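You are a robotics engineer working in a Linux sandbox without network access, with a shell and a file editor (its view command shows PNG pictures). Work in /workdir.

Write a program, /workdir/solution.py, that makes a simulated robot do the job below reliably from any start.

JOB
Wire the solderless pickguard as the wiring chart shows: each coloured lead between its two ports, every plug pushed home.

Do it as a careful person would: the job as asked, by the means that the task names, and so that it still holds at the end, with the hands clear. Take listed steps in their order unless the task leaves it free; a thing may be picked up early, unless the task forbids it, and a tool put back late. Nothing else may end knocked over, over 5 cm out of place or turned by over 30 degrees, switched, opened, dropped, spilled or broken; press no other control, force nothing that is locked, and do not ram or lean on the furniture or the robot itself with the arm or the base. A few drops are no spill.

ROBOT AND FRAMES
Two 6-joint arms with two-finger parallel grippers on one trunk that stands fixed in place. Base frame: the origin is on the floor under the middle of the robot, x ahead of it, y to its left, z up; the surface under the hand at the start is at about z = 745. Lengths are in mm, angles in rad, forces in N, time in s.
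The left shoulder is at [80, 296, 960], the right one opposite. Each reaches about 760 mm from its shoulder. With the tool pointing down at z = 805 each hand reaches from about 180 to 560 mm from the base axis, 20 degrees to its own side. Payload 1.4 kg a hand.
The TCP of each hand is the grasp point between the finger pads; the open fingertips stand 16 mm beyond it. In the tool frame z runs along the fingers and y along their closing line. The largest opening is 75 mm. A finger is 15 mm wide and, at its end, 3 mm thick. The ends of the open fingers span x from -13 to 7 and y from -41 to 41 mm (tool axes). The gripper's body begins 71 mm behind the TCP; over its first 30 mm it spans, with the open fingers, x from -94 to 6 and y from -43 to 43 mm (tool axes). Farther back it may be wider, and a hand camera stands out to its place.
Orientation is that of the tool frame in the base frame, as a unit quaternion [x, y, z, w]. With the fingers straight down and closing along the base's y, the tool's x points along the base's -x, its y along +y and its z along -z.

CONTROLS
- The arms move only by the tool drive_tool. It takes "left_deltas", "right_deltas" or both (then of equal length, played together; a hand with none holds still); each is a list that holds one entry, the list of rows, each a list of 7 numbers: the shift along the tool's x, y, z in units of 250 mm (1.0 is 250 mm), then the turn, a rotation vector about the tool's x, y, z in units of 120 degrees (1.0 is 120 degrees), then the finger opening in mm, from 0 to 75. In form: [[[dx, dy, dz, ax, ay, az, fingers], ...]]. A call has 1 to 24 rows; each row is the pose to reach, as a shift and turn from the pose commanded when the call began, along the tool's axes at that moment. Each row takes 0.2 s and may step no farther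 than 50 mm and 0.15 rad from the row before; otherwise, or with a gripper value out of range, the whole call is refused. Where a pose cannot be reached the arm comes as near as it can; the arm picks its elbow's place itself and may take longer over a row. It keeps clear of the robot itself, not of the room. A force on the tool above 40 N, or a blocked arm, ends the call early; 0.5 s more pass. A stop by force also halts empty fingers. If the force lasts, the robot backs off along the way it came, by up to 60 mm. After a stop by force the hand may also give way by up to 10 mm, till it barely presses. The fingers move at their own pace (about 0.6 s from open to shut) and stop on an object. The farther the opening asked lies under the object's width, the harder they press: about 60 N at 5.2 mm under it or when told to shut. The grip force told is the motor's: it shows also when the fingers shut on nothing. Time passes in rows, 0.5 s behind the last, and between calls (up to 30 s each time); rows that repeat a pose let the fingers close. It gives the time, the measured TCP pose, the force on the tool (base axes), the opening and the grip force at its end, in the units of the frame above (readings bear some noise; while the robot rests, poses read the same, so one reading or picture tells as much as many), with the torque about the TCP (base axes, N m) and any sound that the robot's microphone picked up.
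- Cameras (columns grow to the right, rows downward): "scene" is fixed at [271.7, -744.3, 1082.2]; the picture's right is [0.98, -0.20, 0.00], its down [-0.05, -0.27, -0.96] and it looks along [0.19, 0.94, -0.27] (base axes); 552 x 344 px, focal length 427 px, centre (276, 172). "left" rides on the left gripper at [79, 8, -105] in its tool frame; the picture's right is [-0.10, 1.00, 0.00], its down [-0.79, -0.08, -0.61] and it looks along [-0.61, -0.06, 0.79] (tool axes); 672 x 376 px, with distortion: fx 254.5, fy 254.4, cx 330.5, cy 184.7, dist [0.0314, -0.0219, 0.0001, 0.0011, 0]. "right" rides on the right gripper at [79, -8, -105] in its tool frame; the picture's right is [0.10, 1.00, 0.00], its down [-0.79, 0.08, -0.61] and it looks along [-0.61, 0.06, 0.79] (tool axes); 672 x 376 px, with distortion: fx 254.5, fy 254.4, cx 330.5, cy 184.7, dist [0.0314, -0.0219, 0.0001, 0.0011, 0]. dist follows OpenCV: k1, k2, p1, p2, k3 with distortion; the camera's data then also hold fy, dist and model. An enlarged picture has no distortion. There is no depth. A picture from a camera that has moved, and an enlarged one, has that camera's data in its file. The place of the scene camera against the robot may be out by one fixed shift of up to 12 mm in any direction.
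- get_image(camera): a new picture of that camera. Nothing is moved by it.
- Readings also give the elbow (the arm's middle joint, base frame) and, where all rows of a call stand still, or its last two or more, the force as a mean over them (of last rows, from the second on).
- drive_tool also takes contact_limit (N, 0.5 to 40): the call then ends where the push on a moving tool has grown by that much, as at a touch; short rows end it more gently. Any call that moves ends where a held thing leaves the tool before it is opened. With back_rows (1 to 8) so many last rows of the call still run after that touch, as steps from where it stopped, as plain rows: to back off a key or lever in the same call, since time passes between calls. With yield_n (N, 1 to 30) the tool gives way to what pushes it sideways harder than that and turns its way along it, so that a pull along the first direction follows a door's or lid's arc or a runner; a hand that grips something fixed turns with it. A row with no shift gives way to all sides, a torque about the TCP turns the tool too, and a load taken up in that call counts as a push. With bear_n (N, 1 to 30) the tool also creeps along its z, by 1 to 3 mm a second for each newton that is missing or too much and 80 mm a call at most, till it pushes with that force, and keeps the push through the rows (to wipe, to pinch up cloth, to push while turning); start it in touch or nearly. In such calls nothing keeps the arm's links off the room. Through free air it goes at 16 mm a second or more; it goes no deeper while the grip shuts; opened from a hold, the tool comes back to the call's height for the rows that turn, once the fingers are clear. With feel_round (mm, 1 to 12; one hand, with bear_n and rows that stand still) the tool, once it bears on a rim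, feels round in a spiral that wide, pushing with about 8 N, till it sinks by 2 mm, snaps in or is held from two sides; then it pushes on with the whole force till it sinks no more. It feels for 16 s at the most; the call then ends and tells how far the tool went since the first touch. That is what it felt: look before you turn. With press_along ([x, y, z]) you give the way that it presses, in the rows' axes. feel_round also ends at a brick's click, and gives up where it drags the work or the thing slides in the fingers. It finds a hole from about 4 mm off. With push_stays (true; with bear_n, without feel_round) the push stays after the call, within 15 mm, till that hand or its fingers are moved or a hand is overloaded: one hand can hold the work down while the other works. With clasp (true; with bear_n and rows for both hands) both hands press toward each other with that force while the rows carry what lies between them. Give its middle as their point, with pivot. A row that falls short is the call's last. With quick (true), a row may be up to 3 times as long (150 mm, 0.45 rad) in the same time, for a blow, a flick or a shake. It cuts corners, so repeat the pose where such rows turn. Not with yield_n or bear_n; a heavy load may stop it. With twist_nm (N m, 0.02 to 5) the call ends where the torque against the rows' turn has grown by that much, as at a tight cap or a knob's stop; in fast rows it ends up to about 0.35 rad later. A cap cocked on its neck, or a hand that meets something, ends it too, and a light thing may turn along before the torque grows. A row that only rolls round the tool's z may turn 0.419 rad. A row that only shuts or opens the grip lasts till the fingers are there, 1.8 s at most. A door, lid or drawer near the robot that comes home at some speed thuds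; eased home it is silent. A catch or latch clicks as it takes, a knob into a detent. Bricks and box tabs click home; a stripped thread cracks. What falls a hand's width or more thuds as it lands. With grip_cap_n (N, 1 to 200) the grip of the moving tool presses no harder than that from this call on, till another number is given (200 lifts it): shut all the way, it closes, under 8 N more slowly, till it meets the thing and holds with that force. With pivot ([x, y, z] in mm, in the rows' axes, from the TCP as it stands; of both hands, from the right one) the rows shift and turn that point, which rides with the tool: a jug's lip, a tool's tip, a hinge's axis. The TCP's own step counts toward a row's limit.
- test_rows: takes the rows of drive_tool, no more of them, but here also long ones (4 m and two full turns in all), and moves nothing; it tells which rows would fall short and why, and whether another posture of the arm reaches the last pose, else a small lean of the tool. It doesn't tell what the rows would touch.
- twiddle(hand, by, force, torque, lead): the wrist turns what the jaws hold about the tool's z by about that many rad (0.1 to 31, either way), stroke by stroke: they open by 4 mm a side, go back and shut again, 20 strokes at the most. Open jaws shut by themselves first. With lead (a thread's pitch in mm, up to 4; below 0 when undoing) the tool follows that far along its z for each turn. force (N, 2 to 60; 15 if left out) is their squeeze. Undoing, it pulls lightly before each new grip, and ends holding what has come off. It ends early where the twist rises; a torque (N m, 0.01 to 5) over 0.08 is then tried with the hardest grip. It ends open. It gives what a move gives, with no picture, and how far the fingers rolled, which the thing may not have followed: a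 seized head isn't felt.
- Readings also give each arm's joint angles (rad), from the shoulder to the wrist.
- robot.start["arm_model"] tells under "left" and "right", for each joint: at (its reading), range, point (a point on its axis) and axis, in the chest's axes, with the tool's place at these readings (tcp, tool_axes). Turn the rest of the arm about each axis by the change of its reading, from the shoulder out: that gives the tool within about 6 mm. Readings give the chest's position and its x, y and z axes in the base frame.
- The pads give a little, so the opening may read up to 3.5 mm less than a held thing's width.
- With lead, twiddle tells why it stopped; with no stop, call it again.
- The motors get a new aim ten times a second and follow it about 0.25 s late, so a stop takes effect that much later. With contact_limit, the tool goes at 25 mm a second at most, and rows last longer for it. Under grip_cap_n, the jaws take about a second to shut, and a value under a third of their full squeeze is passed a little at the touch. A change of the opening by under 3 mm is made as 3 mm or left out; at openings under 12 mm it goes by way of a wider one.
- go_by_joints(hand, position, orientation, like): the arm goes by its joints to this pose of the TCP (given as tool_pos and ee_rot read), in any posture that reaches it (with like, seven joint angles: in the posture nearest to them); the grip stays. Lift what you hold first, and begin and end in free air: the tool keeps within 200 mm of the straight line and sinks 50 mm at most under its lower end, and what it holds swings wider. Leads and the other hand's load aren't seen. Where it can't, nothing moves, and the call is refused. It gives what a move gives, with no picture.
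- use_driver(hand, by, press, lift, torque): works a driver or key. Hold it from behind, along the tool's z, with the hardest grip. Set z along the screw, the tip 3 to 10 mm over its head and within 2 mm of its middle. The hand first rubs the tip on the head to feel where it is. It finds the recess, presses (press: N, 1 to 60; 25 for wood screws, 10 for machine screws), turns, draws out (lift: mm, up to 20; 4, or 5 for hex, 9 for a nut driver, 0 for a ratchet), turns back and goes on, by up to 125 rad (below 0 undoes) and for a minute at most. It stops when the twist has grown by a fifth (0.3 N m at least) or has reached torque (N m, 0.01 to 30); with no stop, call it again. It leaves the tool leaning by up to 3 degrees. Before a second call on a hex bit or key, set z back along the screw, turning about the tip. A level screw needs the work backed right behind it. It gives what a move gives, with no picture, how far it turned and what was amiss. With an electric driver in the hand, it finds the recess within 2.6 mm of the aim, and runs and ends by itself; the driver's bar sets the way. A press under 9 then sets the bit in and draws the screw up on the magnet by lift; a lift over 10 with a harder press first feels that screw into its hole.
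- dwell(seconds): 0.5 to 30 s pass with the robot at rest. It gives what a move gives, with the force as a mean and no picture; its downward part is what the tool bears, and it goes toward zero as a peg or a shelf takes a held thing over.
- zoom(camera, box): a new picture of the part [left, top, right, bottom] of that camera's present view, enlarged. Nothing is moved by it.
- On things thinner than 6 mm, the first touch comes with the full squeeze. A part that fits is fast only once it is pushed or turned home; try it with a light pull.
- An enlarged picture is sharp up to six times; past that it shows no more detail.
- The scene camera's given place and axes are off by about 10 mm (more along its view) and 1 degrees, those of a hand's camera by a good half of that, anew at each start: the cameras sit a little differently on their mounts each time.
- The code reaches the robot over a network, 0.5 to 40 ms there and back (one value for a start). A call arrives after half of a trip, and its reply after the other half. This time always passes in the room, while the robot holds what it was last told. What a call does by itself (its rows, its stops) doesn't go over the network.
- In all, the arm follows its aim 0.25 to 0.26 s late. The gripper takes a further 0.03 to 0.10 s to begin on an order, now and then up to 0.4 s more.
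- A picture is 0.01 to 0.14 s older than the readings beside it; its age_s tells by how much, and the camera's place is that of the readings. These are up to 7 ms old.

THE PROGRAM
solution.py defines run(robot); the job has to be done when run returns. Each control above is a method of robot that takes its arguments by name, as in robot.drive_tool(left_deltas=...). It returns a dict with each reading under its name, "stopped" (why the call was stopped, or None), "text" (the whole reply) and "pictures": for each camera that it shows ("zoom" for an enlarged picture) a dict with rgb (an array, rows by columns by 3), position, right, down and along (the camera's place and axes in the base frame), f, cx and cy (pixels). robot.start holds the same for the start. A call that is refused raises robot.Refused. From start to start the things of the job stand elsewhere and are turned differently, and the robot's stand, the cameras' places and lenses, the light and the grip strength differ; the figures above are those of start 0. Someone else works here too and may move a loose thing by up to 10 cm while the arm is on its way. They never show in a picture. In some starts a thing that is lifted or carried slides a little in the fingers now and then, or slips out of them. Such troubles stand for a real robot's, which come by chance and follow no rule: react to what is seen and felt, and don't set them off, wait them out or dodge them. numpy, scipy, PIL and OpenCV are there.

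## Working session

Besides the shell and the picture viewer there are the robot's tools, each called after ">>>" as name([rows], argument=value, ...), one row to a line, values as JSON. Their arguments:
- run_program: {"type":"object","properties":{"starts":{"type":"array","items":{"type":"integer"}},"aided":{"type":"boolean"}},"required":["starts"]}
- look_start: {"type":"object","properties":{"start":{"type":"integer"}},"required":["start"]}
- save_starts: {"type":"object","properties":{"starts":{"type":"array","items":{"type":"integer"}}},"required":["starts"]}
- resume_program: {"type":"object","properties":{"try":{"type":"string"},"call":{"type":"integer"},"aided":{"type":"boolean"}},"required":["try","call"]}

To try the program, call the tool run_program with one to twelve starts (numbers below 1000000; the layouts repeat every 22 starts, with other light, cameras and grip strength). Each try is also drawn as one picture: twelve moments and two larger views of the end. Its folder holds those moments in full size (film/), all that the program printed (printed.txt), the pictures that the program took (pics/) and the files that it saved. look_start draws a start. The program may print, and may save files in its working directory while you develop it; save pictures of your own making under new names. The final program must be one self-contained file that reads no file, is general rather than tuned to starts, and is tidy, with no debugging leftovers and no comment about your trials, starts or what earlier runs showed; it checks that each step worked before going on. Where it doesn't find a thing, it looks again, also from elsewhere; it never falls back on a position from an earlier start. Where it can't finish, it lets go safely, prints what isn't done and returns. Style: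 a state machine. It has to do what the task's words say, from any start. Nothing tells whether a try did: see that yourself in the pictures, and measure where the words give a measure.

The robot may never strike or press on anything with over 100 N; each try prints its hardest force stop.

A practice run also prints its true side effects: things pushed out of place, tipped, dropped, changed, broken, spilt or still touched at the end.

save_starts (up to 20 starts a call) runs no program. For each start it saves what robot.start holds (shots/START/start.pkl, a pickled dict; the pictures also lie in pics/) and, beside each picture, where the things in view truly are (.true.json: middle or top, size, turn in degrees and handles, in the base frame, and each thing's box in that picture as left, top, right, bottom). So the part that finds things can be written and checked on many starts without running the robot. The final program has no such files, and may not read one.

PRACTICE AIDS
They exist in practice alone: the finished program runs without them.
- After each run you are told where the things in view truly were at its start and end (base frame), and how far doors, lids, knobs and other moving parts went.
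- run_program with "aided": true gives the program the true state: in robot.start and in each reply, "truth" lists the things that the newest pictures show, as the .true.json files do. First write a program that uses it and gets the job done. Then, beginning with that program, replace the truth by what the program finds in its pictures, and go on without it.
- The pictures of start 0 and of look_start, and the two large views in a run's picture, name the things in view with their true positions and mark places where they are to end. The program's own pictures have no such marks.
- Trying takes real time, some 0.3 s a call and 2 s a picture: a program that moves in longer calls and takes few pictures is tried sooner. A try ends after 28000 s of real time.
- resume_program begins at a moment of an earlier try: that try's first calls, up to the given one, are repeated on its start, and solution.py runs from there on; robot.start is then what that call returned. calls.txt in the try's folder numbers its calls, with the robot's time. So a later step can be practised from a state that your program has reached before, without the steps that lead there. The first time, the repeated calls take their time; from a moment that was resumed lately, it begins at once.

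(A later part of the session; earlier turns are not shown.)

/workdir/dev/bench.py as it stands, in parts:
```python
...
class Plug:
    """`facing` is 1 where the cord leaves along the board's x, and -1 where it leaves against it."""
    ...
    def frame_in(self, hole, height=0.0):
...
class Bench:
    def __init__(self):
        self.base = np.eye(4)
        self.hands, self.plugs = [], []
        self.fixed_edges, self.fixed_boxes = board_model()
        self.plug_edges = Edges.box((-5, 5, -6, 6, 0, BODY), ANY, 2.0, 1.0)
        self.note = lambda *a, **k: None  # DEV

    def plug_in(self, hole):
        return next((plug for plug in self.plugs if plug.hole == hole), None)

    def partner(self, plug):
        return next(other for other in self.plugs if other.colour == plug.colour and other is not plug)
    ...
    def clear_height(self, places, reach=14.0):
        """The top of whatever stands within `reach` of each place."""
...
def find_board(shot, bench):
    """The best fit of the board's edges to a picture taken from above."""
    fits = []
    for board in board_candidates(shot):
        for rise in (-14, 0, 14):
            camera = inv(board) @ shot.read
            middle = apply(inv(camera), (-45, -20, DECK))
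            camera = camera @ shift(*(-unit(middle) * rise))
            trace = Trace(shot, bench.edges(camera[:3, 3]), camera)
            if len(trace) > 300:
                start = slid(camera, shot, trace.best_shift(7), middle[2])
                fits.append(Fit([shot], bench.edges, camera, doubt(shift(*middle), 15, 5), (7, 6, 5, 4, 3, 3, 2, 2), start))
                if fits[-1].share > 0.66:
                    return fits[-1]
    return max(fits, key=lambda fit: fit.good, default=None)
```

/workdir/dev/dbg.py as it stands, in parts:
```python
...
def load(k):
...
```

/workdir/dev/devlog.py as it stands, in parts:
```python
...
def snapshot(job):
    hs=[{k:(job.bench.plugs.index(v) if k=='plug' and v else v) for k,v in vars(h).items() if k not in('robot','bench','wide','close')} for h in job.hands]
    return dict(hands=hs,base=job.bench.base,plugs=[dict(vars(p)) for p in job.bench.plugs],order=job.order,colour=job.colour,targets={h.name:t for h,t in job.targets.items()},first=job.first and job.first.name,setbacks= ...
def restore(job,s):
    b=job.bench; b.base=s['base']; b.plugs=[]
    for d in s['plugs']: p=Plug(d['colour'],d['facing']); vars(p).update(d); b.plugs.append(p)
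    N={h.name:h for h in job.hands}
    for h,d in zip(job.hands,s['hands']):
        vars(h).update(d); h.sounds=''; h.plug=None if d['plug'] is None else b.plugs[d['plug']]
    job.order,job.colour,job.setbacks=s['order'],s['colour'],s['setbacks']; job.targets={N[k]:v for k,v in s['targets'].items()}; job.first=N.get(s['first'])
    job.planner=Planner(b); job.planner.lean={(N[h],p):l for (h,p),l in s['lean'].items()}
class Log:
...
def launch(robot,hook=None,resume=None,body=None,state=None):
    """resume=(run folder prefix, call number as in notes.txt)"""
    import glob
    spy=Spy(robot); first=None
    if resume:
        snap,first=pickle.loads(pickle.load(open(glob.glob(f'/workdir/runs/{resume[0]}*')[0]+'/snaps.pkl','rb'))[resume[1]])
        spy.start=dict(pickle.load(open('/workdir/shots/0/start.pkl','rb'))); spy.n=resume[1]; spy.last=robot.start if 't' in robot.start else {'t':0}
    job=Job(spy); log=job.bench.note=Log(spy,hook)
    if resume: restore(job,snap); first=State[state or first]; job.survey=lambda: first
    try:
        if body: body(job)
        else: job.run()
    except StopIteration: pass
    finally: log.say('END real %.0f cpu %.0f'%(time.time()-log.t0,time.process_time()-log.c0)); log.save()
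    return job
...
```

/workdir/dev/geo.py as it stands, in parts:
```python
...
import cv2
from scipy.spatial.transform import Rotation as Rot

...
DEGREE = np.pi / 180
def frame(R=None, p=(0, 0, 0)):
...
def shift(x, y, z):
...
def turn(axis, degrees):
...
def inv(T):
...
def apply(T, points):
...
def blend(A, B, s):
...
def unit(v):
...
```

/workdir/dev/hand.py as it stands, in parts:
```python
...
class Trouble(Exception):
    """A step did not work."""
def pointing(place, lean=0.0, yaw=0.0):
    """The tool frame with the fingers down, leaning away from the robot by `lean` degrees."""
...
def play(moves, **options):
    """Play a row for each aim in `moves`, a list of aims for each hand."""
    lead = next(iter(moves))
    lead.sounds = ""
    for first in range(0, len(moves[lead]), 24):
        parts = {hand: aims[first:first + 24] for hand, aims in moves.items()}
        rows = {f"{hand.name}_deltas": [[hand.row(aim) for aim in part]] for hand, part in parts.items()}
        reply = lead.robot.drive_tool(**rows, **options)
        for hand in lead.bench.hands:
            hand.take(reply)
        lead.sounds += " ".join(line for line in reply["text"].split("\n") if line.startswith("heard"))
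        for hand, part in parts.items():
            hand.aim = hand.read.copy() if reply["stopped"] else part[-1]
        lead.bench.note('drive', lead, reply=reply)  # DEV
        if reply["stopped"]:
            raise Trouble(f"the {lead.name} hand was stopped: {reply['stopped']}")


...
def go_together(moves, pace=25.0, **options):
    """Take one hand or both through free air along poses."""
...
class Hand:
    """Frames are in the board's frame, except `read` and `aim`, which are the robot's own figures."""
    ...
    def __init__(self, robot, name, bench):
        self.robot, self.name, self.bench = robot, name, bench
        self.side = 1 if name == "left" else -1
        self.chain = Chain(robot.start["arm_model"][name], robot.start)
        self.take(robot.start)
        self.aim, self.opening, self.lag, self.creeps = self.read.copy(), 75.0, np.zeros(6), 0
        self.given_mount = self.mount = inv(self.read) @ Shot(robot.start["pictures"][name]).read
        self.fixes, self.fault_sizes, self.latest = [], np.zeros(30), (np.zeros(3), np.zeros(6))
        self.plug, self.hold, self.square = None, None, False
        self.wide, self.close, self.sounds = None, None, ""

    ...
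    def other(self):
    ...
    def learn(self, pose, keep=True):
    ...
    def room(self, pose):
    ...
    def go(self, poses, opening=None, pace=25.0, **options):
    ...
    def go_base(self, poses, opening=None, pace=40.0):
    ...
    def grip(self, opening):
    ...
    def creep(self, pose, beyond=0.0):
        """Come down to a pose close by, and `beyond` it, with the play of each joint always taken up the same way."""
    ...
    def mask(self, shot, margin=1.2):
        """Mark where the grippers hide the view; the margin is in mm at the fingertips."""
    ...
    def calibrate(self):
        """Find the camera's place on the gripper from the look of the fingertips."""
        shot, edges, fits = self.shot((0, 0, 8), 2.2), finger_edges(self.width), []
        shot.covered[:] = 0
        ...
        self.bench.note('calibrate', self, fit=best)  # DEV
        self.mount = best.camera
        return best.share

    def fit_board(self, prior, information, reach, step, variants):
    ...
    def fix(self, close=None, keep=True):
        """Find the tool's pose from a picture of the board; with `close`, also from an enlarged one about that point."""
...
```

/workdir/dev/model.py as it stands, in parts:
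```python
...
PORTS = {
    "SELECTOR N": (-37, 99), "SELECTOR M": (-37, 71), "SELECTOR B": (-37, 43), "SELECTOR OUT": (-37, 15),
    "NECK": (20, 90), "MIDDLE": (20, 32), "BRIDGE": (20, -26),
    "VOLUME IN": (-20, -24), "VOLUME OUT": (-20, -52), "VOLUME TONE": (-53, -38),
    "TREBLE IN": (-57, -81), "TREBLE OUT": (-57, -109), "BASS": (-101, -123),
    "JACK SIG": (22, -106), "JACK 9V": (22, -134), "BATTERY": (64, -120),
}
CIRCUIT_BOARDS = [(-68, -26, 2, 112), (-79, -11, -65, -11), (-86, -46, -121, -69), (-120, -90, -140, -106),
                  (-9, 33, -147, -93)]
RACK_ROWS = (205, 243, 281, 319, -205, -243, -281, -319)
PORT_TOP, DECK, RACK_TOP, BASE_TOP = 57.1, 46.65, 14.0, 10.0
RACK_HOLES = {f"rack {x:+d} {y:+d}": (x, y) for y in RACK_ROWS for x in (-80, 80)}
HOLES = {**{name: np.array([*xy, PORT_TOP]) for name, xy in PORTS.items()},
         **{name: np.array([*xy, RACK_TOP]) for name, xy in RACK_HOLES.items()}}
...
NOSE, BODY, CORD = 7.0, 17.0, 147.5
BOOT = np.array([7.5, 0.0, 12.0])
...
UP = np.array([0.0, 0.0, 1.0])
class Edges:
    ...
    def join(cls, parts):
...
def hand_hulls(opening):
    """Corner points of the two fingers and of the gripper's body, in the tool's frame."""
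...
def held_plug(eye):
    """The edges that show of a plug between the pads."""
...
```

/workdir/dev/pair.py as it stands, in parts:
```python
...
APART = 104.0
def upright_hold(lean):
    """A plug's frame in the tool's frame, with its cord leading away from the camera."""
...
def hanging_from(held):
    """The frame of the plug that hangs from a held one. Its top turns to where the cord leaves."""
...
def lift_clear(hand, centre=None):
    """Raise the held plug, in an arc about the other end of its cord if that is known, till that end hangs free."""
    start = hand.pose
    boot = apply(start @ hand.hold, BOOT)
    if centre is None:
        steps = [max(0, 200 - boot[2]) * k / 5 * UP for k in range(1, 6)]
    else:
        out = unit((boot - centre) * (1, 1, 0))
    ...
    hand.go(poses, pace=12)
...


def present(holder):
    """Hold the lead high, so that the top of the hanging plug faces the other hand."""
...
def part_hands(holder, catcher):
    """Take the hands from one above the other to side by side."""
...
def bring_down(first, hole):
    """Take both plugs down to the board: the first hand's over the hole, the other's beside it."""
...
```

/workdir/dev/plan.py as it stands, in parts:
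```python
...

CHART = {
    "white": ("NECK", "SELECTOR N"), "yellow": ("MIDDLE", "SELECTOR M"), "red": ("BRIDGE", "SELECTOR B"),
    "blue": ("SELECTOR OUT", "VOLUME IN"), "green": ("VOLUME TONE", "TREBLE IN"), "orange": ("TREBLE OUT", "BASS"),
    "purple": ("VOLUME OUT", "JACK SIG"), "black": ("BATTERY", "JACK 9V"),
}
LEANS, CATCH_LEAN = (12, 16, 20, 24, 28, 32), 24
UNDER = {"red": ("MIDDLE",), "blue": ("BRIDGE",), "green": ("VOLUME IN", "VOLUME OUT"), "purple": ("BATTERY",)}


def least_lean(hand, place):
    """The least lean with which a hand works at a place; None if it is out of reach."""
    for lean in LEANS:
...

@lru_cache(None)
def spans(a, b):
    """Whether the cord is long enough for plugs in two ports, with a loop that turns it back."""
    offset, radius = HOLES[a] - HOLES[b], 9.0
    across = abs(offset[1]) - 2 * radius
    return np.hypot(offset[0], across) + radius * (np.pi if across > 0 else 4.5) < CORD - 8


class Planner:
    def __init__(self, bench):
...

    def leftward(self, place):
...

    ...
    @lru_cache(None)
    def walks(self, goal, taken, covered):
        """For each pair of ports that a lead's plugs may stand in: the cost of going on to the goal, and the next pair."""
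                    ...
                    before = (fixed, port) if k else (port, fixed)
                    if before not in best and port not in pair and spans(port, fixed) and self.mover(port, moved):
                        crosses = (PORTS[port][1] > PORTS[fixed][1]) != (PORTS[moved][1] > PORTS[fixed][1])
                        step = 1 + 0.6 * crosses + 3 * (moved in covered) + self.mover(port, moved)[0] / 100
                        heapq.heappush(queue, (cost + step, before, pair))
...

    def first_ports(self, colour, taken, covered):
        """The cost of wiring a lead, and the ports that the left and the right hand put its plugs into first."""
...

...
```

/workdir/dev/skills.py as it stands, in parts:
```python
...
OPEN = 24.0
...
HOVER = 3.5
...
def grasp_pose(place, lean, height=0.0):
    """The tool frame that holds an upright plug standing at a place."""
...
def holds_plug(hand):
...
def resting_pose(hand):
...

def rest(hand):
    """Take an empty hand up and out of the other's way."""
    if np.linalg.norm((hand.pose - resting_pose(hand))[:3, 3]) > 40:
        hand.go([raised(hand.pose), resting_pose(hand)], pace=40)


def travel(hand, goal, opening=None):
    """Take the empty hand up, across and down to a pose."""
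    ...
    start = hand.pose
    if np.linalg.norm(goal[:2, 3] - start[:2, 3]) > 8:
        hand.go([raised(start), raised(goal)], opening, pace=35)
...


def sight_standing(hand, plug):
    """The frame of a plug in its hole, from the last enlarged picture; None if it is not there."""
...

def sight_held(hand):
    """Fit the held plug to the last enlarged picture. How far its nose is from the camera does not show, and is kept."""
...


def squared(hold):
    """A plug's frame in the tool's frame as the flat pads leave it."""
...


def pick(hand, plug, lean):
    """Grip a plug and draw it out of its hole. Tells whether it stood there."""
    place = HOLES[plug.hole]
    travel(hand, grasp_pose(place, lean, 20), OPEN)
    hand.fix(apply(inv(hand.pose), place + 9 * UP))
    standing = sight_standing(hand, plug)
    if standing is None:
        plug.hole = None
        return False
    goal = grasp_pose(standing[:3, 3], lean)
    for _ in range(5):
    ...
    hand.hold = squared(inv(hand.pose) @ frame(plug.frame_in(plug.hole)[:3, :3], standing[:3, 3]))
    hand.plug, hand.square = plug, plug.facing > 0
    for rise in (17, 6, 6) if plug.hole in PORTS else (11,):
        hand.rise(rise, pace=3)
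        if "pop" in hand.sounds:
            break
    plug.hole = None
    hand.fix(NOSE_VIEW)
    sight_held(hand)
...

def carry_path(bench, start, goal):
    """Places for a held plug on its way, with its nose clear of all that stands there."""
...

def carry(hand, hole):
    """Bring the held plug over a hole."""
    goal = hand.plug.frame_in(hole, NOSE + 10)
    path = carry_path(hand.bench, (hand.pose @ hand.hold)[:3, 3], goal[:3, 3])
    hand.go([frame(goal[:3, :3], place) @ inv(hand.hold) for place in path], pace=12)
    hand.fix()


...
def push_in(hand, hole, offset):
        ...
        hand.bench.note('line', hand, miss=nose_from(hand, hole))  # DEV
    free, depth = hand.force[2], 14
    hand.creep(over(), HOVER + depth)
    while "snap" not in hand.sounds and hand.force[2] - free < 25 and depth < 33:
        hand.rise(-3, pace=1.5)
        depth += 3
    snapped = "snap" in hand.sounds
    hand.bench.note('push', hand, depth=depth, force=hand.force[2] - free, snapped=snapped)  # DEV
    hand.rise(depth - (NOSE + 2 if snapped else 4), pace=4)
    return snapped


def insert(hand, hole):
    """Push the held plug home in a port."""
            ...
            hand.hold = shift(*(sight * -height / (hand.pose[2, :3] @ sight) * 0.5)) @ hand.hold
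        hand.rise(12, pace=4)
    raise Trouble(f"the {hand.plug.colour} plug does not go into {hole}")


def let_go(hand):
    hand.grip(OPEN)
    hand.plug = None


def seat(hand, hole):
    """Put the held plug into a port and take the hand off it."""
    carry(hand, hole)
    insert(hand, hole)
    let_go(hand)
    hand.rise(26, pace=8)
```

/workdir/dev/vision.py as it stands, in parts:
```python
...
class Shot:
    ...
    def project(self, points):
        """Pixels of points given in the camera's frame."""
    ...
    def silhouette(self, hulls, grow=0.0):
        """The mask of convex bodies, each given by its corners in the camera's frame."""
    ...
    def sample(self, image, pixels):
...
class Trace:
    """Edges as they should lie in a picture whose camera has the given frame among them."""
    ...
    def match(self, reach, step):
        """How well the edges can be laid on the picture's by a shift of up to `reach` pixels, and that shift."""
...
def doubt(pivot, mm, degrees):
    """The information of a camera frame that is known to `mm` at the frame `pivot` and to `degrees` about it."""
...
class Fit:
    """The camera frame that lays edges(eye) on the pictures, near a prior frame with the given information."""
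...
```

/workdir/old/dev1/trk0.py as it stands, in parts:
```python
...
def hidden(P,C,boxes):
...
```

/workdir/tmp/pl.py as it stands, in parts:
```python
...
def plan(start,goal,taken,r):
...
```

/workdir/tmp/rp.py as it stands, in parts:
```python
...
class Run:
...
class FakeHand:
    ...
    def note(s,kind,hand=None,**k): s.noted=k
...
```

View /workdir/tmp/m.png

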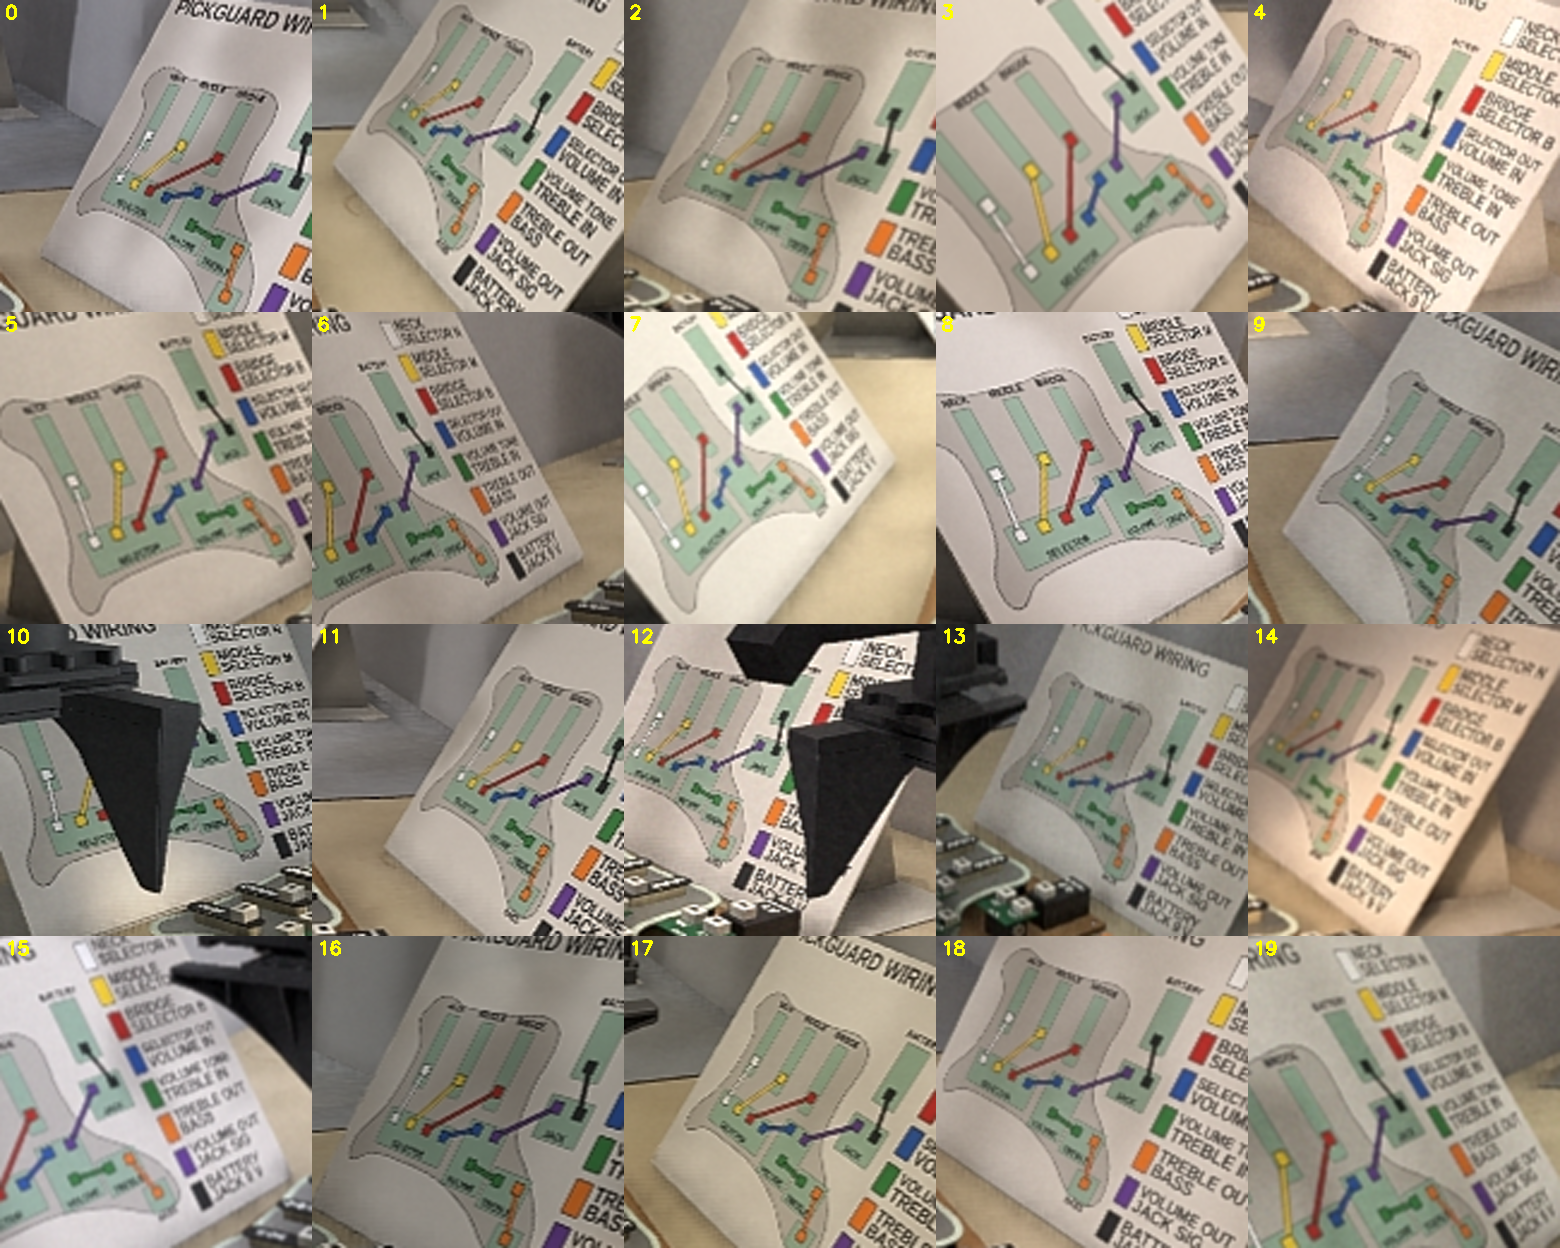

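```bash
cd /workdir; mkdir -p old/v3; cp dev/*.py old/v3/; cd dev
python - <<'E'
import re
def sub(f,a,b,n=1):
    s=open(f).read(); assert s.count(a)>=1,(f,a); open(f,'w').write(s.replace(a,b) if n==0 else s.replace(a,b,n))
# sounds
sub('hand.py','''    lead = next(iter(moves))
    lead.sounds = ""
''','''    lead = next(iter(moves))
''')
sub('hand.py','''        lead.sounds += " ".join(''','''        lead.bench.sounds += " ".join(''')
sub('hand.py','''self.wide, self.close, self.sounds = None, None, ""''','''self.wide, self.close = None, None''')
sub('bench.py','''        self.hands, self.plugs = [], []
''','''        self.hands, self.plugs, self.sounds = [], [], ""
''')
sub('bench.py','''    def plug_in(self, hole):
        return next((plug for plug in self.plugs if plug.hole == hole), None)

''','')
sub('bench.py','''    return max(fits, key=lambda fit: fit.good, default=None)
''','''    return max((fit for fit in fits if fit.share > 0.5), key=lambda fit: fit.good, default=None)


def colour_at(shot, camera, points):
    """The middle colour that a picture shows at some points; None if most are hidden."""
    seen = apply(inv(camera), points)
    pixels = shot.project(seen)[None]
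    shown = (seen[:, 2] > 30) & shot.inside(pixels)[0] & (shot.sample(shot.covered, pixels)[0] == 0)
    return np.median(shot.sample(shot.smooth, pixels)[0, shown], 0) if shown.mean() > 0.3 else None


def white_of(hand):
    """The colour of the ports' white tops in the hand's last wide picture."""
    rims = [HOLES[port] + (x, y, 0) for port in PORTS for x, y in ((-6, -6), (-6, 6), (-5, 0), (0, 7), (0, -7))]
    camera = hand.pose @ hand.mount
    colours = [colour_at(hand.wide, camera, points) for points in np.reshape(rims, (len(PORTS), -1, 3))]
    return np.percentile([colour for colour in colours if colour is not None], 60, axis=0)


def unlike(rgb, colour):
    """How far colours, as shares of white, are from a named one, in usual deviations."""
    rgb, known = np.maximum(rgb, 0.02), np.array(COLOURS[colour])
    total = rgb.sum(-1)
    hue = np.linalg.norm(rgb / total[..., None] - known / known.sum(), axis=-1)
    return np.hypot(hue / 0.035, np.log(total / known.sum()) / 0.35)


def read_racks(hands):
    """The colour of the lead in each row of the racks; None if too many rows are hidden."""
    inside = np.mgrid[-2:3:2, -2:3:2, 7:14:3].reshape(3, -1).T
    names, cost, whites = list(CHART), np.zeros((len(RACK_ROWS), len(CHART))), [white_of(hand) for hand in hands]
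    for row, y in enumerate(RACK_ROWS):
        hand, white = hands[y < 0], whites[y < 0]
        seen = [colour_at(hand.wide, hand.pose @ hand.mount, inside + (x, y, RACK_TOP)) for x in RACK_ENDS]
        seen = [rgb / white for rgb in seen if rgb is not None]
        if seen:
            rgb = max(seen, key=lambda rgb: unlike(rgb, "wood"))
            cost[row] = [min(unlike(rgb, name), 6) for name in names]
    rows, columns = linear_sum_assignment(cost)
    hands[0].bench.note('colours', cost=np.round(cost[rows, columns], 1), names=[names[column] for column in columns])  # DEV
    return [names[column] for column in columns] if (~cost.any(1)).sum() < 2 else None
''')
sub('geo.py','''from scipy.spatial''','''from scipy.optimize import linear_sum_assignment
from scipy.spatial''')
sub('model.py','''RACK_ROWS = (205, 243, 281, 319, -205, -243, -281, -319)
''','''RACK_ROWS, RACK_ENDS = (205, 243, 281, 319, -205, -243, -281, -319), (-80, 80)
''')
sub('model.py','''for y in RACK_ROWS for x in (-80, 80)}''','''for y in RACK_ROWS for x in RACK_ENDS}''')
sub('model.py','''CIRCUIT_BOARDS =''','''CHART = {
    "white": ("NECK", "SELECTOR N"), "yellow": ("MIDDLE", "SELECTOR M"), "red": ("BRIDGE", "SELECTOR B"),
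    "blue": ("SELECTOR OUT", "VOLUME IN"), "green": ("VOLUME TONE", "TREBLE IN"), "orange": ("TREBLE OUT", "BASS"),
    "purple": ("VOLUME OUT", "JACK SIG"), "black": ("BATTERY", "JACK 9V"),
}
COLOURS = {
    "white": (0.93, 0.93, 0.97), "yellow": (0.99, 0.82, 0.19), "red": (0.69, 0.19, 0.17), "blue": (0.22, 0.36, 0.68),
    "green": (0.26, 0.47, 0.25), "orange": (0.93, 0.49, 0.17), "purple": (0.43, 0.26, 0.53),
    "black": (0.22, 0.18, 0.17), "wood": (0.74, 0.57, 0.41),
}
CIRCUIT_BOARDS =''')

# skills
s=open('skills.py').read()
a=s.index('def sight_held'); b=s.index('def squared')
s=s[:a]+'''def fit_held(shot, prior, mm, degrees):
    """Fit a plug that can shift in the pads by `mm` (across and along the line of sight) and turn by `degrees`."""
    nose = apply(inv(prior), -NOSE * UP)
    across = unit(np.cross(prior[1, :3], nose))
    pivot = frame(np.c_[across, np.cross(unit(nose), across), unit(nose)], nose)
    return Fit([shot], held_plug, prior, doubt(pivot, (mm[0], 0.3, mm[1]), (0.3, degrees, 0.3)), (10, 7, 5, 3, 2, 2))


def sight_held(hand):
    """Fit the held plug to the last enlarged picture. How far it is from the camera hardly shows, and is kept."""
    shot, prior = hand.mask(hand.close, 0), inv(hand.hold) @ hand.mount
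    fit = fit_held(shot, prior, (1.0, 0.01), 0.7)
    if fit.share < 0.42:
        across = unit(np.cross(prior[:3, 3], (0, 1, 0)))
        starts = [shift(*(across * mm + 10 * UP)) @ turn("y", degrees) @ shift(*(-10 * UP)) @ prior
                  for mm in np.arange(-7, 7.1, 0.7) for degrees in range(-30, 31, 6)]
        starts.sort(key=lambda start: -Trace(shot, held_plug(start[:3, 3])[::2], start).match(0, 4)[0])
        slipped = max((fit_held(shot, start, (2.0, 1.5), 5) for start in starts[:4]), key=lambda fit: fit.good)
        hand.bench.note('slid?', hand, was=fit.good, now=slipped.good, sh=slipped.share)  # DEV
        if slipped.share > 0.42 and slipped.good > 1.4 * fit.good:
            fit = slipped
    hand.bench.note('held', hand, fit=fit, frame=hand.mount @ inv(fit.camera))  # DEV
    hand.hold = hand.mount @ inv(fit.camera)


'''+s[b:]
open('skills.py','w').write(s)
sub('skills.py','''def pick(hand, plug, lean):
    """Grip a plug and draw it out of its hole. Tells whether it stood there."""
    place = HOLES[plug.hole]
    travel(hand, grasp_pose(place, lean, 20), OPEN)
    hand.fix(apply(inv(hand.pose), place + 9 * UP))
    standing = sight_standing(hand, plug)
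    if standing is None:
        plug.hole = None
        return False
''','''def inspect(hand, plug, lean):
    """Look at a plug from close above its hole, if need be from two places. Gives its frame, or None if it is gone."""
    place = HOLES[plug.hole]
    for back, height in ((0, 20), (7, 34)):
        travel(hand, grasp_pose(place - (back, 0, 0), lean, height), OPEN)
        hand.fix(apply(inv(hand.pose), place + 9 * UP))
        standing = sight_standing(hand, plug)
        if standing is not None:
            return standing
    print(f"the {plug.colour} plug is not in {plug.hole}")
    plug.hole = None
    return None


def pick(hand, plug, lean):
    """Grip a plug and draw it out of its hole. Tells whether it stood there."""
    standing = inspect(hand, plug, lean)
    if standing is None:
        return False
''')
sub('skills.py','''    hand.plug, hand.square = plug, plug.facing > 0
    for rise in (17, 6, 6) if plug.hole in PORTS else (11,):
        hand.rise(rise, pace=3)
        if "pop" in hand.sounds:
            break
    plug.hole = None
''','''    hand.plug, hand.square, hand.bench.sounds = plug, plug.facing > 0, ""
    for rise in (17, 6, 6) if plug.hole in PORTS else (11,):
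        hand.rise(rise, pace=3)
        if "pop" in hand.bench.sounds:
            break
    plug.hole = None
''')
sub('skills.py','''def carry(hand, hole):
    """Bring the held plug over a hole."""
    goal = hand.plug.frame_in(hole, NOSE + 10)
    path = carry_path(hand.bench, (hand.pose @ hand.hold)[:3, 3], goal[:3, 3])
    hand.go([frame(goal[:3, :3], place) @ inv(hand.hold) for place in path], pace=12)
    hand.fix()
''','''def carry(hand, hole, detour=None):
    """Bring the held plug over a hole, by way of another place if one is given and in reach."""
    goal = hand.plug.frame_in(hole, NOSE + 10)
    pose_for = lambda place: frame(goal[:3, :3], place) @ inv(hand.hold)
    stops = [(hand.pose @ hand.hold)[:3, 3], goal[:3, 3]]
    if detour is not None and hand.room(pose_for(detour)) > 0:
        stops.insert(1, detour)
    hand.go([pose_for(place) for leg in zip(stops, stops[1:]) for place in carry_path(hand.bench, *leg)], pace=12)
    hand.fix()
''')
sub('skills.py','''    free, depth = hand.force[2], 14
    hand.creep(over(), HOVER + depth)
    while "snap" not in hand.sounds and hand.force[2] - free < 25 and depth < 33:
        hand.rise(-3, pace=1.5)
        depth += 3
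    snapped = "snap" in hand.sounds
    hand.bench.note('push', hand, depth=depth, force=hand.force[2] - free, snapped=snapped)  # DEV
    hand.rise(depth - (NOSE + 2 if snapped else 4), pace=4)
    return snapped
''','''    free, depth, hand.bench.sounds = hand.force[2], 14, ""
    snapped = lambda: "snap" in hand.bench.sounds
    hand.creep(over(), HOVER + depth)
    while not snapped() and hand.force[2] - free < 25 and depth < 33:
        hand.rise(-3, pace=1.5)
        depth += 3
    hand.bench.note('push', hand, depth=depth, force=hand.force[2] - free, snapped=snapped())  # DEV
    hand.rise(depth - (NOSE + 2 if snapped() else 4), pace=4)
    return snapped()
''')
sub('skills.py','''        hand.rise(12, pace=4)
    raise Trouble(f"the {hand.plug.colour} plug does not go into {hole}")


def let_go(hand):
    hand.grip(OPEN)
    hand.plug = None


def seat(hand, hole):
    """Put the held plug into a port and take the hand off it."""
    carry(hand, hole)
''','''        hand.rise(12, pace=4)
    colour = hand.plug.colour
    let_go(hand)
    raise Trouble(f"the {colour} plug does not go into {hole}")


def let_go(hand):
    hand.grip(OPEN)
    hand.plug = None


def withdraw(hand):
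    """Open the hand, draw it back along its fingers and take it out of the way."""
    let_go(hand)
    if not resting(hand):
        hand.go([hand.pose @ shift(0, 0, -40)], pace=10)
        rest(hand)


def seat(hand, hole, detour=None):
    """Put the held plug into a port and take the hand off it."""
    carry(hand, hole, detour)
''')
sub('skills.py','''def rest(hand):
    """Take an empty hand up and out of the other's way."""
    if np.linalg.norm((hand.pose - resting_pose(hand))[:3, 3]) > 40:
''','''def resting(hand):
    return np.linalg.norm((hand.pose - resting_pose(hand))[:3, 3]) < 40


def rest(hand):
    """Take an empty hand up and out of the other's way."""
    if not resting(hand):
''')
sub('skills.py','''np.linalg.norm(goal[:2, 3] - start[:2, 3]) > 8:''','''np.linalg.norm(goal[:2, 3] - start[:2, 3]) > 12:''')

# plan
s=open('plan.py').read()
a=s.index('CHART = {'); b=s.index('LEANS, CATCH')
s=s[:a]+s[b:]
s=re.sub(r'UNDER = .*\n','',s)
a=s.index('@lru_cache(None)\ndef spans'); b=s.index('class Planner')
s=s[:a]+'''def middle_of(colour):
    return sum(HOLES[port] for port in CHART[colour]) / 2


def outward(colour):
    """The side of the board, along its y, on which the slack of a lead is laid."""
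    return 1 if middle_of(colour)[1] > 0 else -1


'''+s[b:]
s=s.replace("def walks(self, goal, taken, covered):","def walks(self, goal, taken):")
s=s.replace("and spans(port, fixed) and self.mover(port, moved):","and spans(port, fixed) and self.mover(port, moved):")
s=s.replace("step = 1 + 0.6 * crosses + 3 * (moved in covered) + self.mover","step = 1 + 0.6 * crosses + self.mover")
a=s.index('    def first_ports')
s=s[:a]+'''    def first_ports(self, colour, taken):
        """The ports that the left and the right hand best put a lead's plugs into first; None if there are none."""
        options = []
        for pair, (cost, _) in self.walks(CHART[colour], taken).items():
            leans = [self.lean[hand, port] for hand, port in zip(self.hands, pair)]
            if all(lean and lean <= CATCH_LEAN for lean in leans):
                crosses = PORTS[pair[0]][1] < PORTS[pair[1]][1]
                options.append((cost + 0.6 * crosses + sum(leans) / 100, pair))
        return min(options, default=(0, None))[1]

    def order(self):
        """Each side of the board from the outside in, so that no slack lies on a free port; the farther side first."""
        last, *others = sorted(CHART, key=lambda colour: abs(middle_of(colour)[1]))
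        farther = 1 if self.leftward(np.zeros(3)) > 0 else -1
        return [*sorted(others[::-1], key=lambda colour: outward(colour) != farther), last]
'''
s=s.replace('''def middle_of''','''def spans(a, b):
    """Whether a cord is long enough for plugs in these two ports."""
    return np.linalg.norm(HOLES[a] - HOLES[b]) < CORD - 30


def middle_of''')
open('plan.py','w').write(s)
E
cat > machine.py <<'E'
from collections import Counter
from enum import Enum
from plan import *

# ---------------------------------------------------------------------------
# The state machine
# ---------------------------------------------------------------------------

State = Enum("State", "CALIBRATE LOCATE SURVEY CHOOSE TAKE FETCH LIFT CATCH LOWER SEAT WALK CHECK RECOVER DONE")
MAX_SETBACKS = 6
LOOKOUTS = ((320, 125, 975), (390, 105, 1000), (260, 105, 1000), (330, 230, 1000))


class Job:
    """Each state is the method of its name, and returns the next state."""

    def __init__(self, robot):
        self.robot, self.bench = robot, Bench()
        self.hands = self.bench.hands = [Hand(robot, name, self.bench) for name in ("left", "right")]
        self.planner, self.setbacks = None, Counter()
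        self.colour, self.targets, self.first, self.pivot = None, {}, None, None

    def run(self):
        state = State.CALIBRATE
        while state is not State.DONE:
            self.bench.note('state', job=self, state=state)  # DEV
            try:
                state = getattr(self, state.name.lower())()
            except (Trouble, self.robot.Refused) as trouble:
                print(f"{state.name}: {trouble}")
                self.bench.note('trouble', job=self, trouble=trouble)  # DEV
                self.setbacks[self.colour] += 1
                state = State.RECOVER if self.setbacks[self.colour] < MAX_SETBACKS + 3 else State.DONE
        left = [colour for colour in CHART if not self.wired(colour)]
        print(f"Not wired: {', '.join(left)}." if left else "All leads are wired.")

    @property
    def lead(self):
        return [plug for plug in self.bench.plugs if plug.colour == self.colour]

    @property
    def holders(self):
        return [hand for hand in self.hands if hand.plug]

    def wired(self, colour):
        return {plug.hole for plug in self.bench.plugs if plug.colour == colour} == set(CHART[colour])

    def taken_ports(self):
        return frozenset(plug.hole for plug in self.bench.plugs if plug.colour != self.colour and plug.hole in PORTS)

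    def lean_for(self, hand):
        return self.planner.lean[hand, self.targets[hand]]

    def calibrate(self):
        """Find how each camera sits on its gripper."""
        waiting = self.hands
        for lean in (20, 45, 5):
            go_together({hand: [self.bench.base @ pointing((290, 330 * hand.side, 990), lean)] for hand in waiting}, pace=40)
            waiting = [hand for hand in waiting if not hand.calibrate()]
            if not waiting:
                break
        return State.LOCATE

    def locate(self):
        """Find the board."""
        for x, y, z in LOOKOUTS:
            go_together({hand: [self.bench.base @ pointing((x, y * hand.side, z), 5)] for hand in self.hands}, pace=40)
            fits = {hand: find_board(hand.mask(hand.shot(), 3), self.bench) for hand in self.hands}
            poses = {hand: fit.camera @ inv(hand.mount) for hand, fit in fits.items() if fit}
            boards = [hand.read @ inv(pose) for hand, pose in poses.items()]
            if boards:
                board = blend(boards[0], boards[-1], 0.5)
                self.bench.base = inv(shift(*board[:3, 3]) @ turn("z", np.arctan2(board[1, 0], board[0, 0]) / DEGREE))
                for hand, pose in poses.items():
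                    self.bench.note('board', hand, fit=fits[hand])  # DEV
                    hand.learn(pose)
                return State.SURVEY
        raise Trouble("the pickguard is not seen")

    def survey(self):
        """Find which lead lies where in the racks."""
        for x, y in ((-45, 190), (-90, 150), (-20, 230)):
            go_together({hand: [pointing((x, y * hand.side, 220), 5)] for hand in self.hands}, pace=40)
            for hand in self.hands:
                hand.fix()
            colours = read_racks(self.hands)
            if colours:
                self.bench.plugs = [Plug(colour, 1 if x < 0 else -1, f"rack {x:+d} {y:+d}")
                                    for colour, y in zip(colours, RACK_ROWS) for x in RACK_ENDS]
                self.planner = Planner(self.bench)
                return State.CHOOSE
        raise Trouble("the leads are not seen")

    def choose(self):
        """Choose the next lead, and the port for each hand."""
        todo = [colour for colour in self.planner.order() if not self.wired(colour) and self.setbacks[colour] < MAX_SETBACKS]
        self.colour = todo[0] if todo else None
        if not todo:
            return State.CHECK
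        if all(plug.hole in PORTS for plug in self.lead):
            return State.WALK
        ports = self.planner.first_ports(self.colour, self.taken_ports())
        if ports is None:
            raise Trouble(f"the ports of the {self.colour} lead are out of reach")
        self.targets = dict(zip(self.hands, ports))
        return State.TAKE

    def take(self):
        """Draw one plug of the lead out of its hole."""
        plug = min(self.lead, key=lambda plug: (plug.hole is None, plug.facing < 0))
        if plug.hole is None:
            return State.FETCH
        place = HOLES[plug.hole]
        self.pivot = place * (-0.9, 1, 1) + BOOT[2] * UP if plug.hole in RACK_HOLES else None
        lean, hand = self.planner.nearest_hand(place)
        return State.LIFT if pick(hand, plug, max(lean, self.lean_for(hand))) else State.TAKE

    def fetch(self):
        raise Trouble(f"the {self.colour} lead is loose")

    def lift(self):
        """Lift the held plug till the other one hangs from it."""
        holder, pivot, self.pivot = self.holders[0], self.pivot, None
        lift_clear(holder, pivot)
        self.bench.partner(holder.plug).hole = None
        return State.CATCH

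    def catch(self):
        """Grip the hanging plug with the free hand. A plug that is held the wrong way round is then let hang in its turn."""
        holder = self.holders[0]
        catcher = holder.other
        present(holder)
        hanging = shift(0, 0, 5) @ hanging_from(holder.pose @ holder.hold)
        catch(catcher, self.bench.partner(holder.plug), hanging, self.lean_for(catcher))
        part_hands(holder, catcher)
        if holder.square:
            return State.LOWER
        holder.go_base([pointing((450, 135 * holder.side, 1110), 50, -15 * holder.side)])
        withdraw(holder)
        return State.CATCH

    def lower(self):
        """Bring both plugs down. The slack will lie on the side of the hand that goes second."""
        final = set(self.targets.values()) == set(CHART[self.colour])
        self.first = next(hand for hand in self.hands if (hand.side == outward(self.colour)) != final)
        bring_down(self.first, self.targets[self.first])
        return State.SEAT

    def seat(self):
        """Push one held plug home."""
        hand = self.first if self.first.plug else self.first.other
        if not hand.other.plug:
            rest(hand.other)
            hand.fix()
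        seat(hand, self.targets[hand], self.detour(hand) if hand is self.first and not hand.other.plug else None)
        return State.SEAT if self.holders else State.CHOOSE

    def detour(self, hand):
        """The place by which the last plug of a lead goes, to lay the slack outward."""
        fixed = self.bench.partner(hand.plug).hole
        if {fixed, self.targets[hand]} == set(CHART[self.colour]):
            return HOLES[fixed] + (0, (APART - 4) * outward(self.colour), 50)
        return None

    def walk(self):
        """Draw out a plug that stands in a port for the time being, to move it on."""
        ports = tuple(plug.hole for plug in self.lead)
        walks = self.planner.walks(CHART[self.colour], self.taken_ports())
        if ports not in walks:
            raise Trouble(f"the ports of the {self.colour} lead are taken")
        plug, goal = next((plug, goal) for plug, goal in zip(self.lead, walks[ports][1]) if plug.hole != goal)
        lean, self.first = self.planner.mover(plug.hole, goal)
        self.targets[self.first] = goal
        return State.SEAT if pick(self.first, plug, lean) else State.CHOOSE

    def check(self):
        """Look whether every plug still stands in its port, closely where that is in doubt, and clear the hands."""
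        seated = [plug for plug in self.bench.plugs if plug.hole in PORTS]
        for plug in [plug for side in (1, -1) for plug in doubtful(self.planner, seated, side)]:
            lean, hand = self.planner.nearest_hand(HOLES[plug.hole])
            inspect(hand, plug, lean)
        for hand in self.hands:
            rest(hand)
        return State.DONE if all(plug.hole for plug in seated) else State.CHOOSE

    def recover(self):
        """Find out what the hands still hold, and go on from there."""
        if self.setbacks[None] >= MAX_SETBACKS:
            return State.DONE
        if self.planner is None:
            return State.LOCATE
        for hand in self.hands:
            hand.grip(hand.opening)
            if not (hand.plug and holds_plug(hand)):
                withdraw(hand)
        if self.setbacks[self.colour] >= MAX_SETBACKS:
            for hand in self.holders:
                lay_down(hand)
        if len(self.holders) != 1:
            return State.LOWER if self.holders else State.CHOOSE
        self.first = self.holders[0]
        self.first.plug.hole = None
        return State.SEAT if self.bench.partner(self.first.plug).hole in PORTS else State.LIFT


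def run(robot):
    Job(robot).run()
E
python - <<'E'
def sub(f,a,b,n=1):
    s=open(f).read(); assert s.count(a)>=1,(f,a); open(f,'w').write(s.replace(a,b) if n==0 else s.replace(a,b,n))
sub('hand.py','''        """Find the camera's place on the gripper from the look of the fingertips."""''','''        """Find the camera's place on the gripper from the look of the fingertips. Tells whether they showed well."""''')
sub('hand.py','''        self.mount = best.camera
        return best.share
''','''        if best.share > self.mount_share:
            self.mount, self.mount_share = best.camera, best.share
        return best.share > 0.75
''')
sub('hand.py','''        self.fixes, self.fault_sizes''','''        self.mount_share = 0.3
        self.fixes, self.fault_sizes''')
sub('plan.py','''    @lru_cache(None)
    def mover''','''    def nearest_hand(self, place):
        """The hand that best reaches a place, after the lean it needs."""
        options = [(least_lean(hand, place) or 99, hand) for hand in self.hands]
        lean, hand = min(options, key=lambda option: (option[0], -option[1].side * self.leftward(place)))
        if lean not in LEANS:
            raise Trouble("a plug is out of reach")
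        return lean, hand

    @lru_cache(None)
    def mover''')
open('plan.py','a').write('''

def doubtful(planner, plugs, side):
    """Those plugs on one side of the board whose colour does not show in their ports from above."""
    place = np.array([-75, 40 if side > 0 else -90, 170])
    hand = planner.nearest_hand(place * (1, 1, 0.3))[1]
    travel(hand, pointing(place, 15), 75)
    hand.fix()
    white, inside = white_of(hand), np.mgrid[-2:3:2, -2:3:2, 9:16:3].reshape(3, -1).T
    for plug in plugs:
        if (HOLES[plug.hole][1] + 30) * side > 0:
            rgb = colour_at(hand.wide, hand.pose @ hand.mount, HOLES[plug.hole] + inside)
            hand.bench.note('check', hand, hole=plug.hole, unlike=None if rgb is None else float(unlike(rgb / white, plug.colour)))  # DEV
            if rgb is None or plug.colour in ("white", "green", "black") or unlike(rgb / white, plug.colour) > 3:
                yield plug
''')
sub('pair.py','''    boot = apply(start @ hand.hold, BOOT)
    if centre is None:''','''    boot = apply(start @ hand.hold, BOOT)
    if boot[2] > 250:
        return
    if centre is None:''')
open('pair.py','a').write('''

def lay_down(hand):
    """Let go of a plug from just above the board."""
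    place = (hand.pose @ hand.hold)[:3, 3]
    place[2] = hand.bench.clear_height([place], 30)[0] + NOSE + 10
    hand.go([grasp_pose(place, 25)], pace=15)
    withdraw(hand)
''')
sub('devlog.py',"order=job.order,","pivot=job.pivot,")
sub('devlog.py',"job.order,job.colour,job.setbacks=s['order'],","job.pivot,job.colour,job.setbacks=s['pivot'],")
sub('devlog.py'," h.sounds='';","")
sub('devlog.py',"job.survey=lambda: first","job.calibrate=lambda: first")
sub('devlog.py',"    job.planner=Planner(b); job.planner.lean","    if s['lean']: job.planner=Planner(b); job.planner.lean")
E
cd ..; cat > tmp/pl2.py <<'E'
import sys,pickle,time; sys.path.insert(0,'/workdir/dev')
import plan
from plan import *
class Rb: start=pickle.load(open('shots/0/start.pkl','rb'))
if len(sys.argv)>1: plan.CATCH_LEAN=int(sys.argv[1])
for x,y in ((420,45),(470,-5),(470,45),(470,-105),(420,-105),(370,45),(470,-55),(370,-55),(370,-5),(420,95),(470,95),(370,95),(370,-105)):
    b=Bench(); b.base=inv(shift(x,y,739)); b.hands=[Hand(Rb,n,b) for n in('left','right')]
    P=Planner(b); o=P.order(); print(x,y,o,[round(h.room(pointing((-45,190*h.side,220),5)),2) for h in b.hands],[round(P.nearest_hand(np.array([-75,yy,51]))[1].room(pointing((-75,yy,170),15)),2) for yy in(40,-90)])
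    taken=frozenset();out=[]
    for col in o:
        p=P.first_ports(col,taken); s=col+' '
        if p is None: s+='NONE'
        else:
            s+='/'.join(f'{a}@{P.lean[h,a]}' for h,a in zip(b.hands,p))
            final=set(p)==set(CHART[col]); k=next(i for i,h in enumerate(b.hands) if (h.side==outward(col))!=final); h2=b.hands[1-k]
            rm=[h2.room(shift(*(HOLES[p[k]]+(0,APART*h2.side,z)))@turn('x',-t*h2.side)@inv(upright_hold(P.lean[h2,p[1-k]]))) for z,t in((80,26),(50,32))]+[b.hands[k].room(shift(*(HOLES[p[k]]+75*UP))@turn('x',12*h2.side)@inv(upright_hold(P.lean[b.hands[k],p[k]])))]
            if min(rm)<0.03: s+=f' [WAIT {np.round(rm,2)}]'
            while set(p)!=set(CHART[col]):
                n=P.walks(CHART[col],taken)[p][1]; k=int(n[0]==p[0]); l,h=P.mover(p[k],n[k]); s+=f' [{p[k]}>{n[k]} {h.name[0]}{l}]'; p=n
                if set(p)==set(CHART[col]): s+=' detour %.2f'%h.room(shift(*(HOLES[p[1-k]]+(0,100*outward(col),50)))@inv(upright_hold(l)))
        out.append(s); taken|=set(CHART[col])
    print('    ','\n     '.join(x for x in out if '[' in x or 'NONE' in x))
E
python tmp/pl2.py
```

```text
420 45 ['white', 'yellow', 'red', 'black', 'orange', 'purple', 'green', 'blue'] [np.float64(0.34), np.float64(0.29)] [np.float64(0.65), np.float64(0.6)]
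     white SELECTOR N@12/SELECTOR B@12 [SELECTOR B>NECK l12] detour 0.84
470 -5 ['black', 'orange', 'purple', 'green', 'white', 'yellow', 'red', 'blue'] [np.float64(0.23), np.float64(0.24)] [np.float64(0.53), np.float64(0.62)]
     black TREBLE IN@16/JACK 9V@12 [TREBLE IN>BATTERY r12] detour 0.64
470 45 ['white', 'yellow', 'red', 'black', 'orange', 'purple', 'green', 'blue'] [np.float64(0.26), np.float64(0.2)] [np.float64(0.61), np.float64(0.55)]
     white SELECTOR N@12/SELECTOR OUT@16 [SELECTOR OUT>NECK l12] detour 0.77
     yellow SELECTOR M@12/VOLUME IN@12 [VOLUME IN>MIDDLE l12] detour 0.76
     black TREBLE IN@12/JACK 9V@12 [TREBLE IN>BATTERY r16] detour 0.73
470 -105 ['black', 'orange', 'purple', 'green', 'white', 'yellow', 'red', 'blue'] [np.float64(0.1), np.float64(0.27)] [np.float64(0.58), np.float64(0.71)]
     black SELECTOR M@12/BRIDGE@12 [SELECTOR M>JACK 9V r12] [BRIDGE>BATTERY r12] detour 0.65
     orange SELECTOR M@12/VOLUME TONE@12 [SELECTOR M>BASS r12] [VOLUME TONE>TREBLE OUT r12] detour 0.85
     purple SELECTOR B@16/VOLUME OUT@12 [SELECTOR B>JACK SIG r12] detour 0.74
     green SELECTOR OUT@20/TREBLE IN@12 [SELECTOR OUT>VOLUME TONE r12] detour 0.81
420 -105 ['black', 'orange', 'purple', 'green', 'white', 'yellow', 'red', 'blue'] [np.float64(0.23), np.float64(0.35)] [np.float64(0.63), np.float64(0.73)]
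     black NECK@12/BRIDGE@12 [NECK>JACK 9V r12] [BRIDGE>BATTERY r12] detour 0.76
     orange VOLUME TONE@24/BASS@12 [VOLUME TONE>TREBLE OUT r12] detour 0.80
     purple VOLUME IN@24/JACK SIG@12 [VOLUME IN>VOLUME OUT r12] detour 0.76
370 45 ['white', 'yellow', 'red', 'black', 'orange', 'purple', 'green', 'blue'] [np.float64(0.37), np.float64(0.35)] [np.float64(0.67), np.float64(0.63)]
     
470 -55 ['black', 'orange', 'purple', 'green', 'white', 'yellow', 'red', 'blue'] [np.float64(0.19), np.float64(0.26)] [np.float64(0.49), np.float64(0.67)]
     black SELECTOR B@12/BRIDGE@12 [SELECTOR B>JACK 9V r12] [BRIDGE>BATTERY r12] detour 0.65
     orange VOLUME TONE@20/BASS@12 [VOLUME TONE>TREBLE OUT r12] detour 0.85
     purple VOLUME TONE@20/JACK SIG@12 [VOLUME TONE>VOLUME OUT r12] detour 0.65
370 -55 ['black', 'orange', 'purple', 'green', 'white', 'yellow', 'red', 'blue'] [np.float64(0.34), np.float64(0.37)] [np.float64(0.59), np.float64(0.71)]
     black BRIDGE@12/JACK 9V@12 [BRIDGE>BATTERY r12] detour 0.83
370 -5 ['black', 'orange', 'purple', 'green', 'white', 'yellow', 'red', 'blue'] [np.float64(0.36), np.float64(0.37)] [np.float64(0.62), np.float64(0.68)]
     black BRIDGE@12/JACK 9V@12 [BRIDGE>BATTERY r12] detour 0.82
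420 95 ['white', 'yellow', 'red', 'black', 'orange', 'purple', 'green', 'blue'] [np.float64(0.35), np.float64(0.25)] [np.float64(0.7), np.float64(0.54)]
     white SELECTOR N@12/SELECTOR OUT@16 [SELECTOR OUT>NECK l12] detour 0.84
     yellow SELECTOR M@12/VOLUME IN@12 [VOLUME IN>MIDDLE l12] detour 0.84
470 95 ['white', 'yellow', 'red', 'black', 'orange', 'purple', 'green', 'blue'] [np.float64(0.27), np.float64(0.12)] [np.float64(0.66), np.float64(0.47)]
     white MIDDLE@12/VOLUME TONE@12 [VOLUME TONE>SELECTOR N l12] [MIDDLE>NECK l12] detour 0.78
     yellow SELECTOR M@12/VOLUME TONE@12 [VOLUME TONE>MIDDLE l12] detour 0.77
     red SELECTOR B@12/VOLUME TONE@12 [VOLUME TONE>BRIDGE l12] detour 0.77
370 95 ['white', 'yellow', 'red', 'black', 'orange', 'purple', 'green', 'blue'] [np.float64(0.38), np.float64(0.31)] [np.float64(0.71), np.float64(0.58)]
     white SELECTOR N@12/SELECTOR OUT@12 [SELECTOR OUT>NECK l12] detour 0.85
370 -105 ['black', 'orange', 'purple', 'green', 'white', 'yellow', 'red', 'blue'] [np.float64(0.3), np.float64(0.38)] [np.float64(0.65), np.float64(0.73)]
     black BRIDGE@24/JACK 9V@12 [BRIDGE>BATTERY r12] detour 0.83
     orange VOLUME TONE@12/BASS@12 [VOLUME TONE>TREBLE OUT r12] detour 0.62
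```

```bash
cd /workdir/tmp; cat > neg.py <<'E'
from rp import *
pos,neg=[],[]
for r in ('021','022'):
    R=Run(r); evs=[e for e in R.ev if e['kind']=='fix' and len(e['pics'])==2]
    for e in evs[::3]:
        sh=R.shot(e['pics'][1]); h=FakeHand(e,sh); h.pose=e['camera']@inv(e['mount'])
        sh.covered=sh.silhouette([apply(inv(h.mount),x) for x in hand_hulls(h.width)],1.2*sh.f/145)
        occ={p[2] for p in e['plugs']}
        for name,pl in HOLES.items():
            s=apply(inv(e['camera']),pl+9*UP); px=sh.project(s)
            if s[2]>50 and sh.inside(px,60):
                if h.width<13 and np.linalg.norm(h.pose[:2,3]-pl[:2])<12: continue
                sight_standing(h,Plug('x',1 if '+80' not in name[:8] else -1,name)); f=h.noted['fit']
                (pos if name in occ else neg).append((round(f.share,2),f.count,name,r,e['pics'][1]))
print(sorted(pos)); print(sorted(neg))
E
python neg.py
```

```text
[(0.63, 179, 'rack -80 -243', '021', 8), (0.7, 179, 'rack -80 -205', '021', 45), (0.74, 166, 'TREBLE OUT', '022', 81), (0.75, 162, 'TREBLE OUT', '022', 93), (0.77, 179, 'TREBLE OUT', '022', 105), (0.88, 179, 'rack -80 +243', '022', 30), (0.89, 179, 'rack -80 +319', '022', 2)]
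[(0.11, 148, 'VOLUME IN', '021', 122), (0.15, 148, 'TREBLE IN', '021', 70), (0.17, 143, 'TREBLE IN', '021', 76), (0.17, 179, 'SELECTOR M', '021', 156), (0.19, 159, 'SELECTOR OUT', '022', 19), (0.24, 124, 'JACK SIG', '021', 36)]
```

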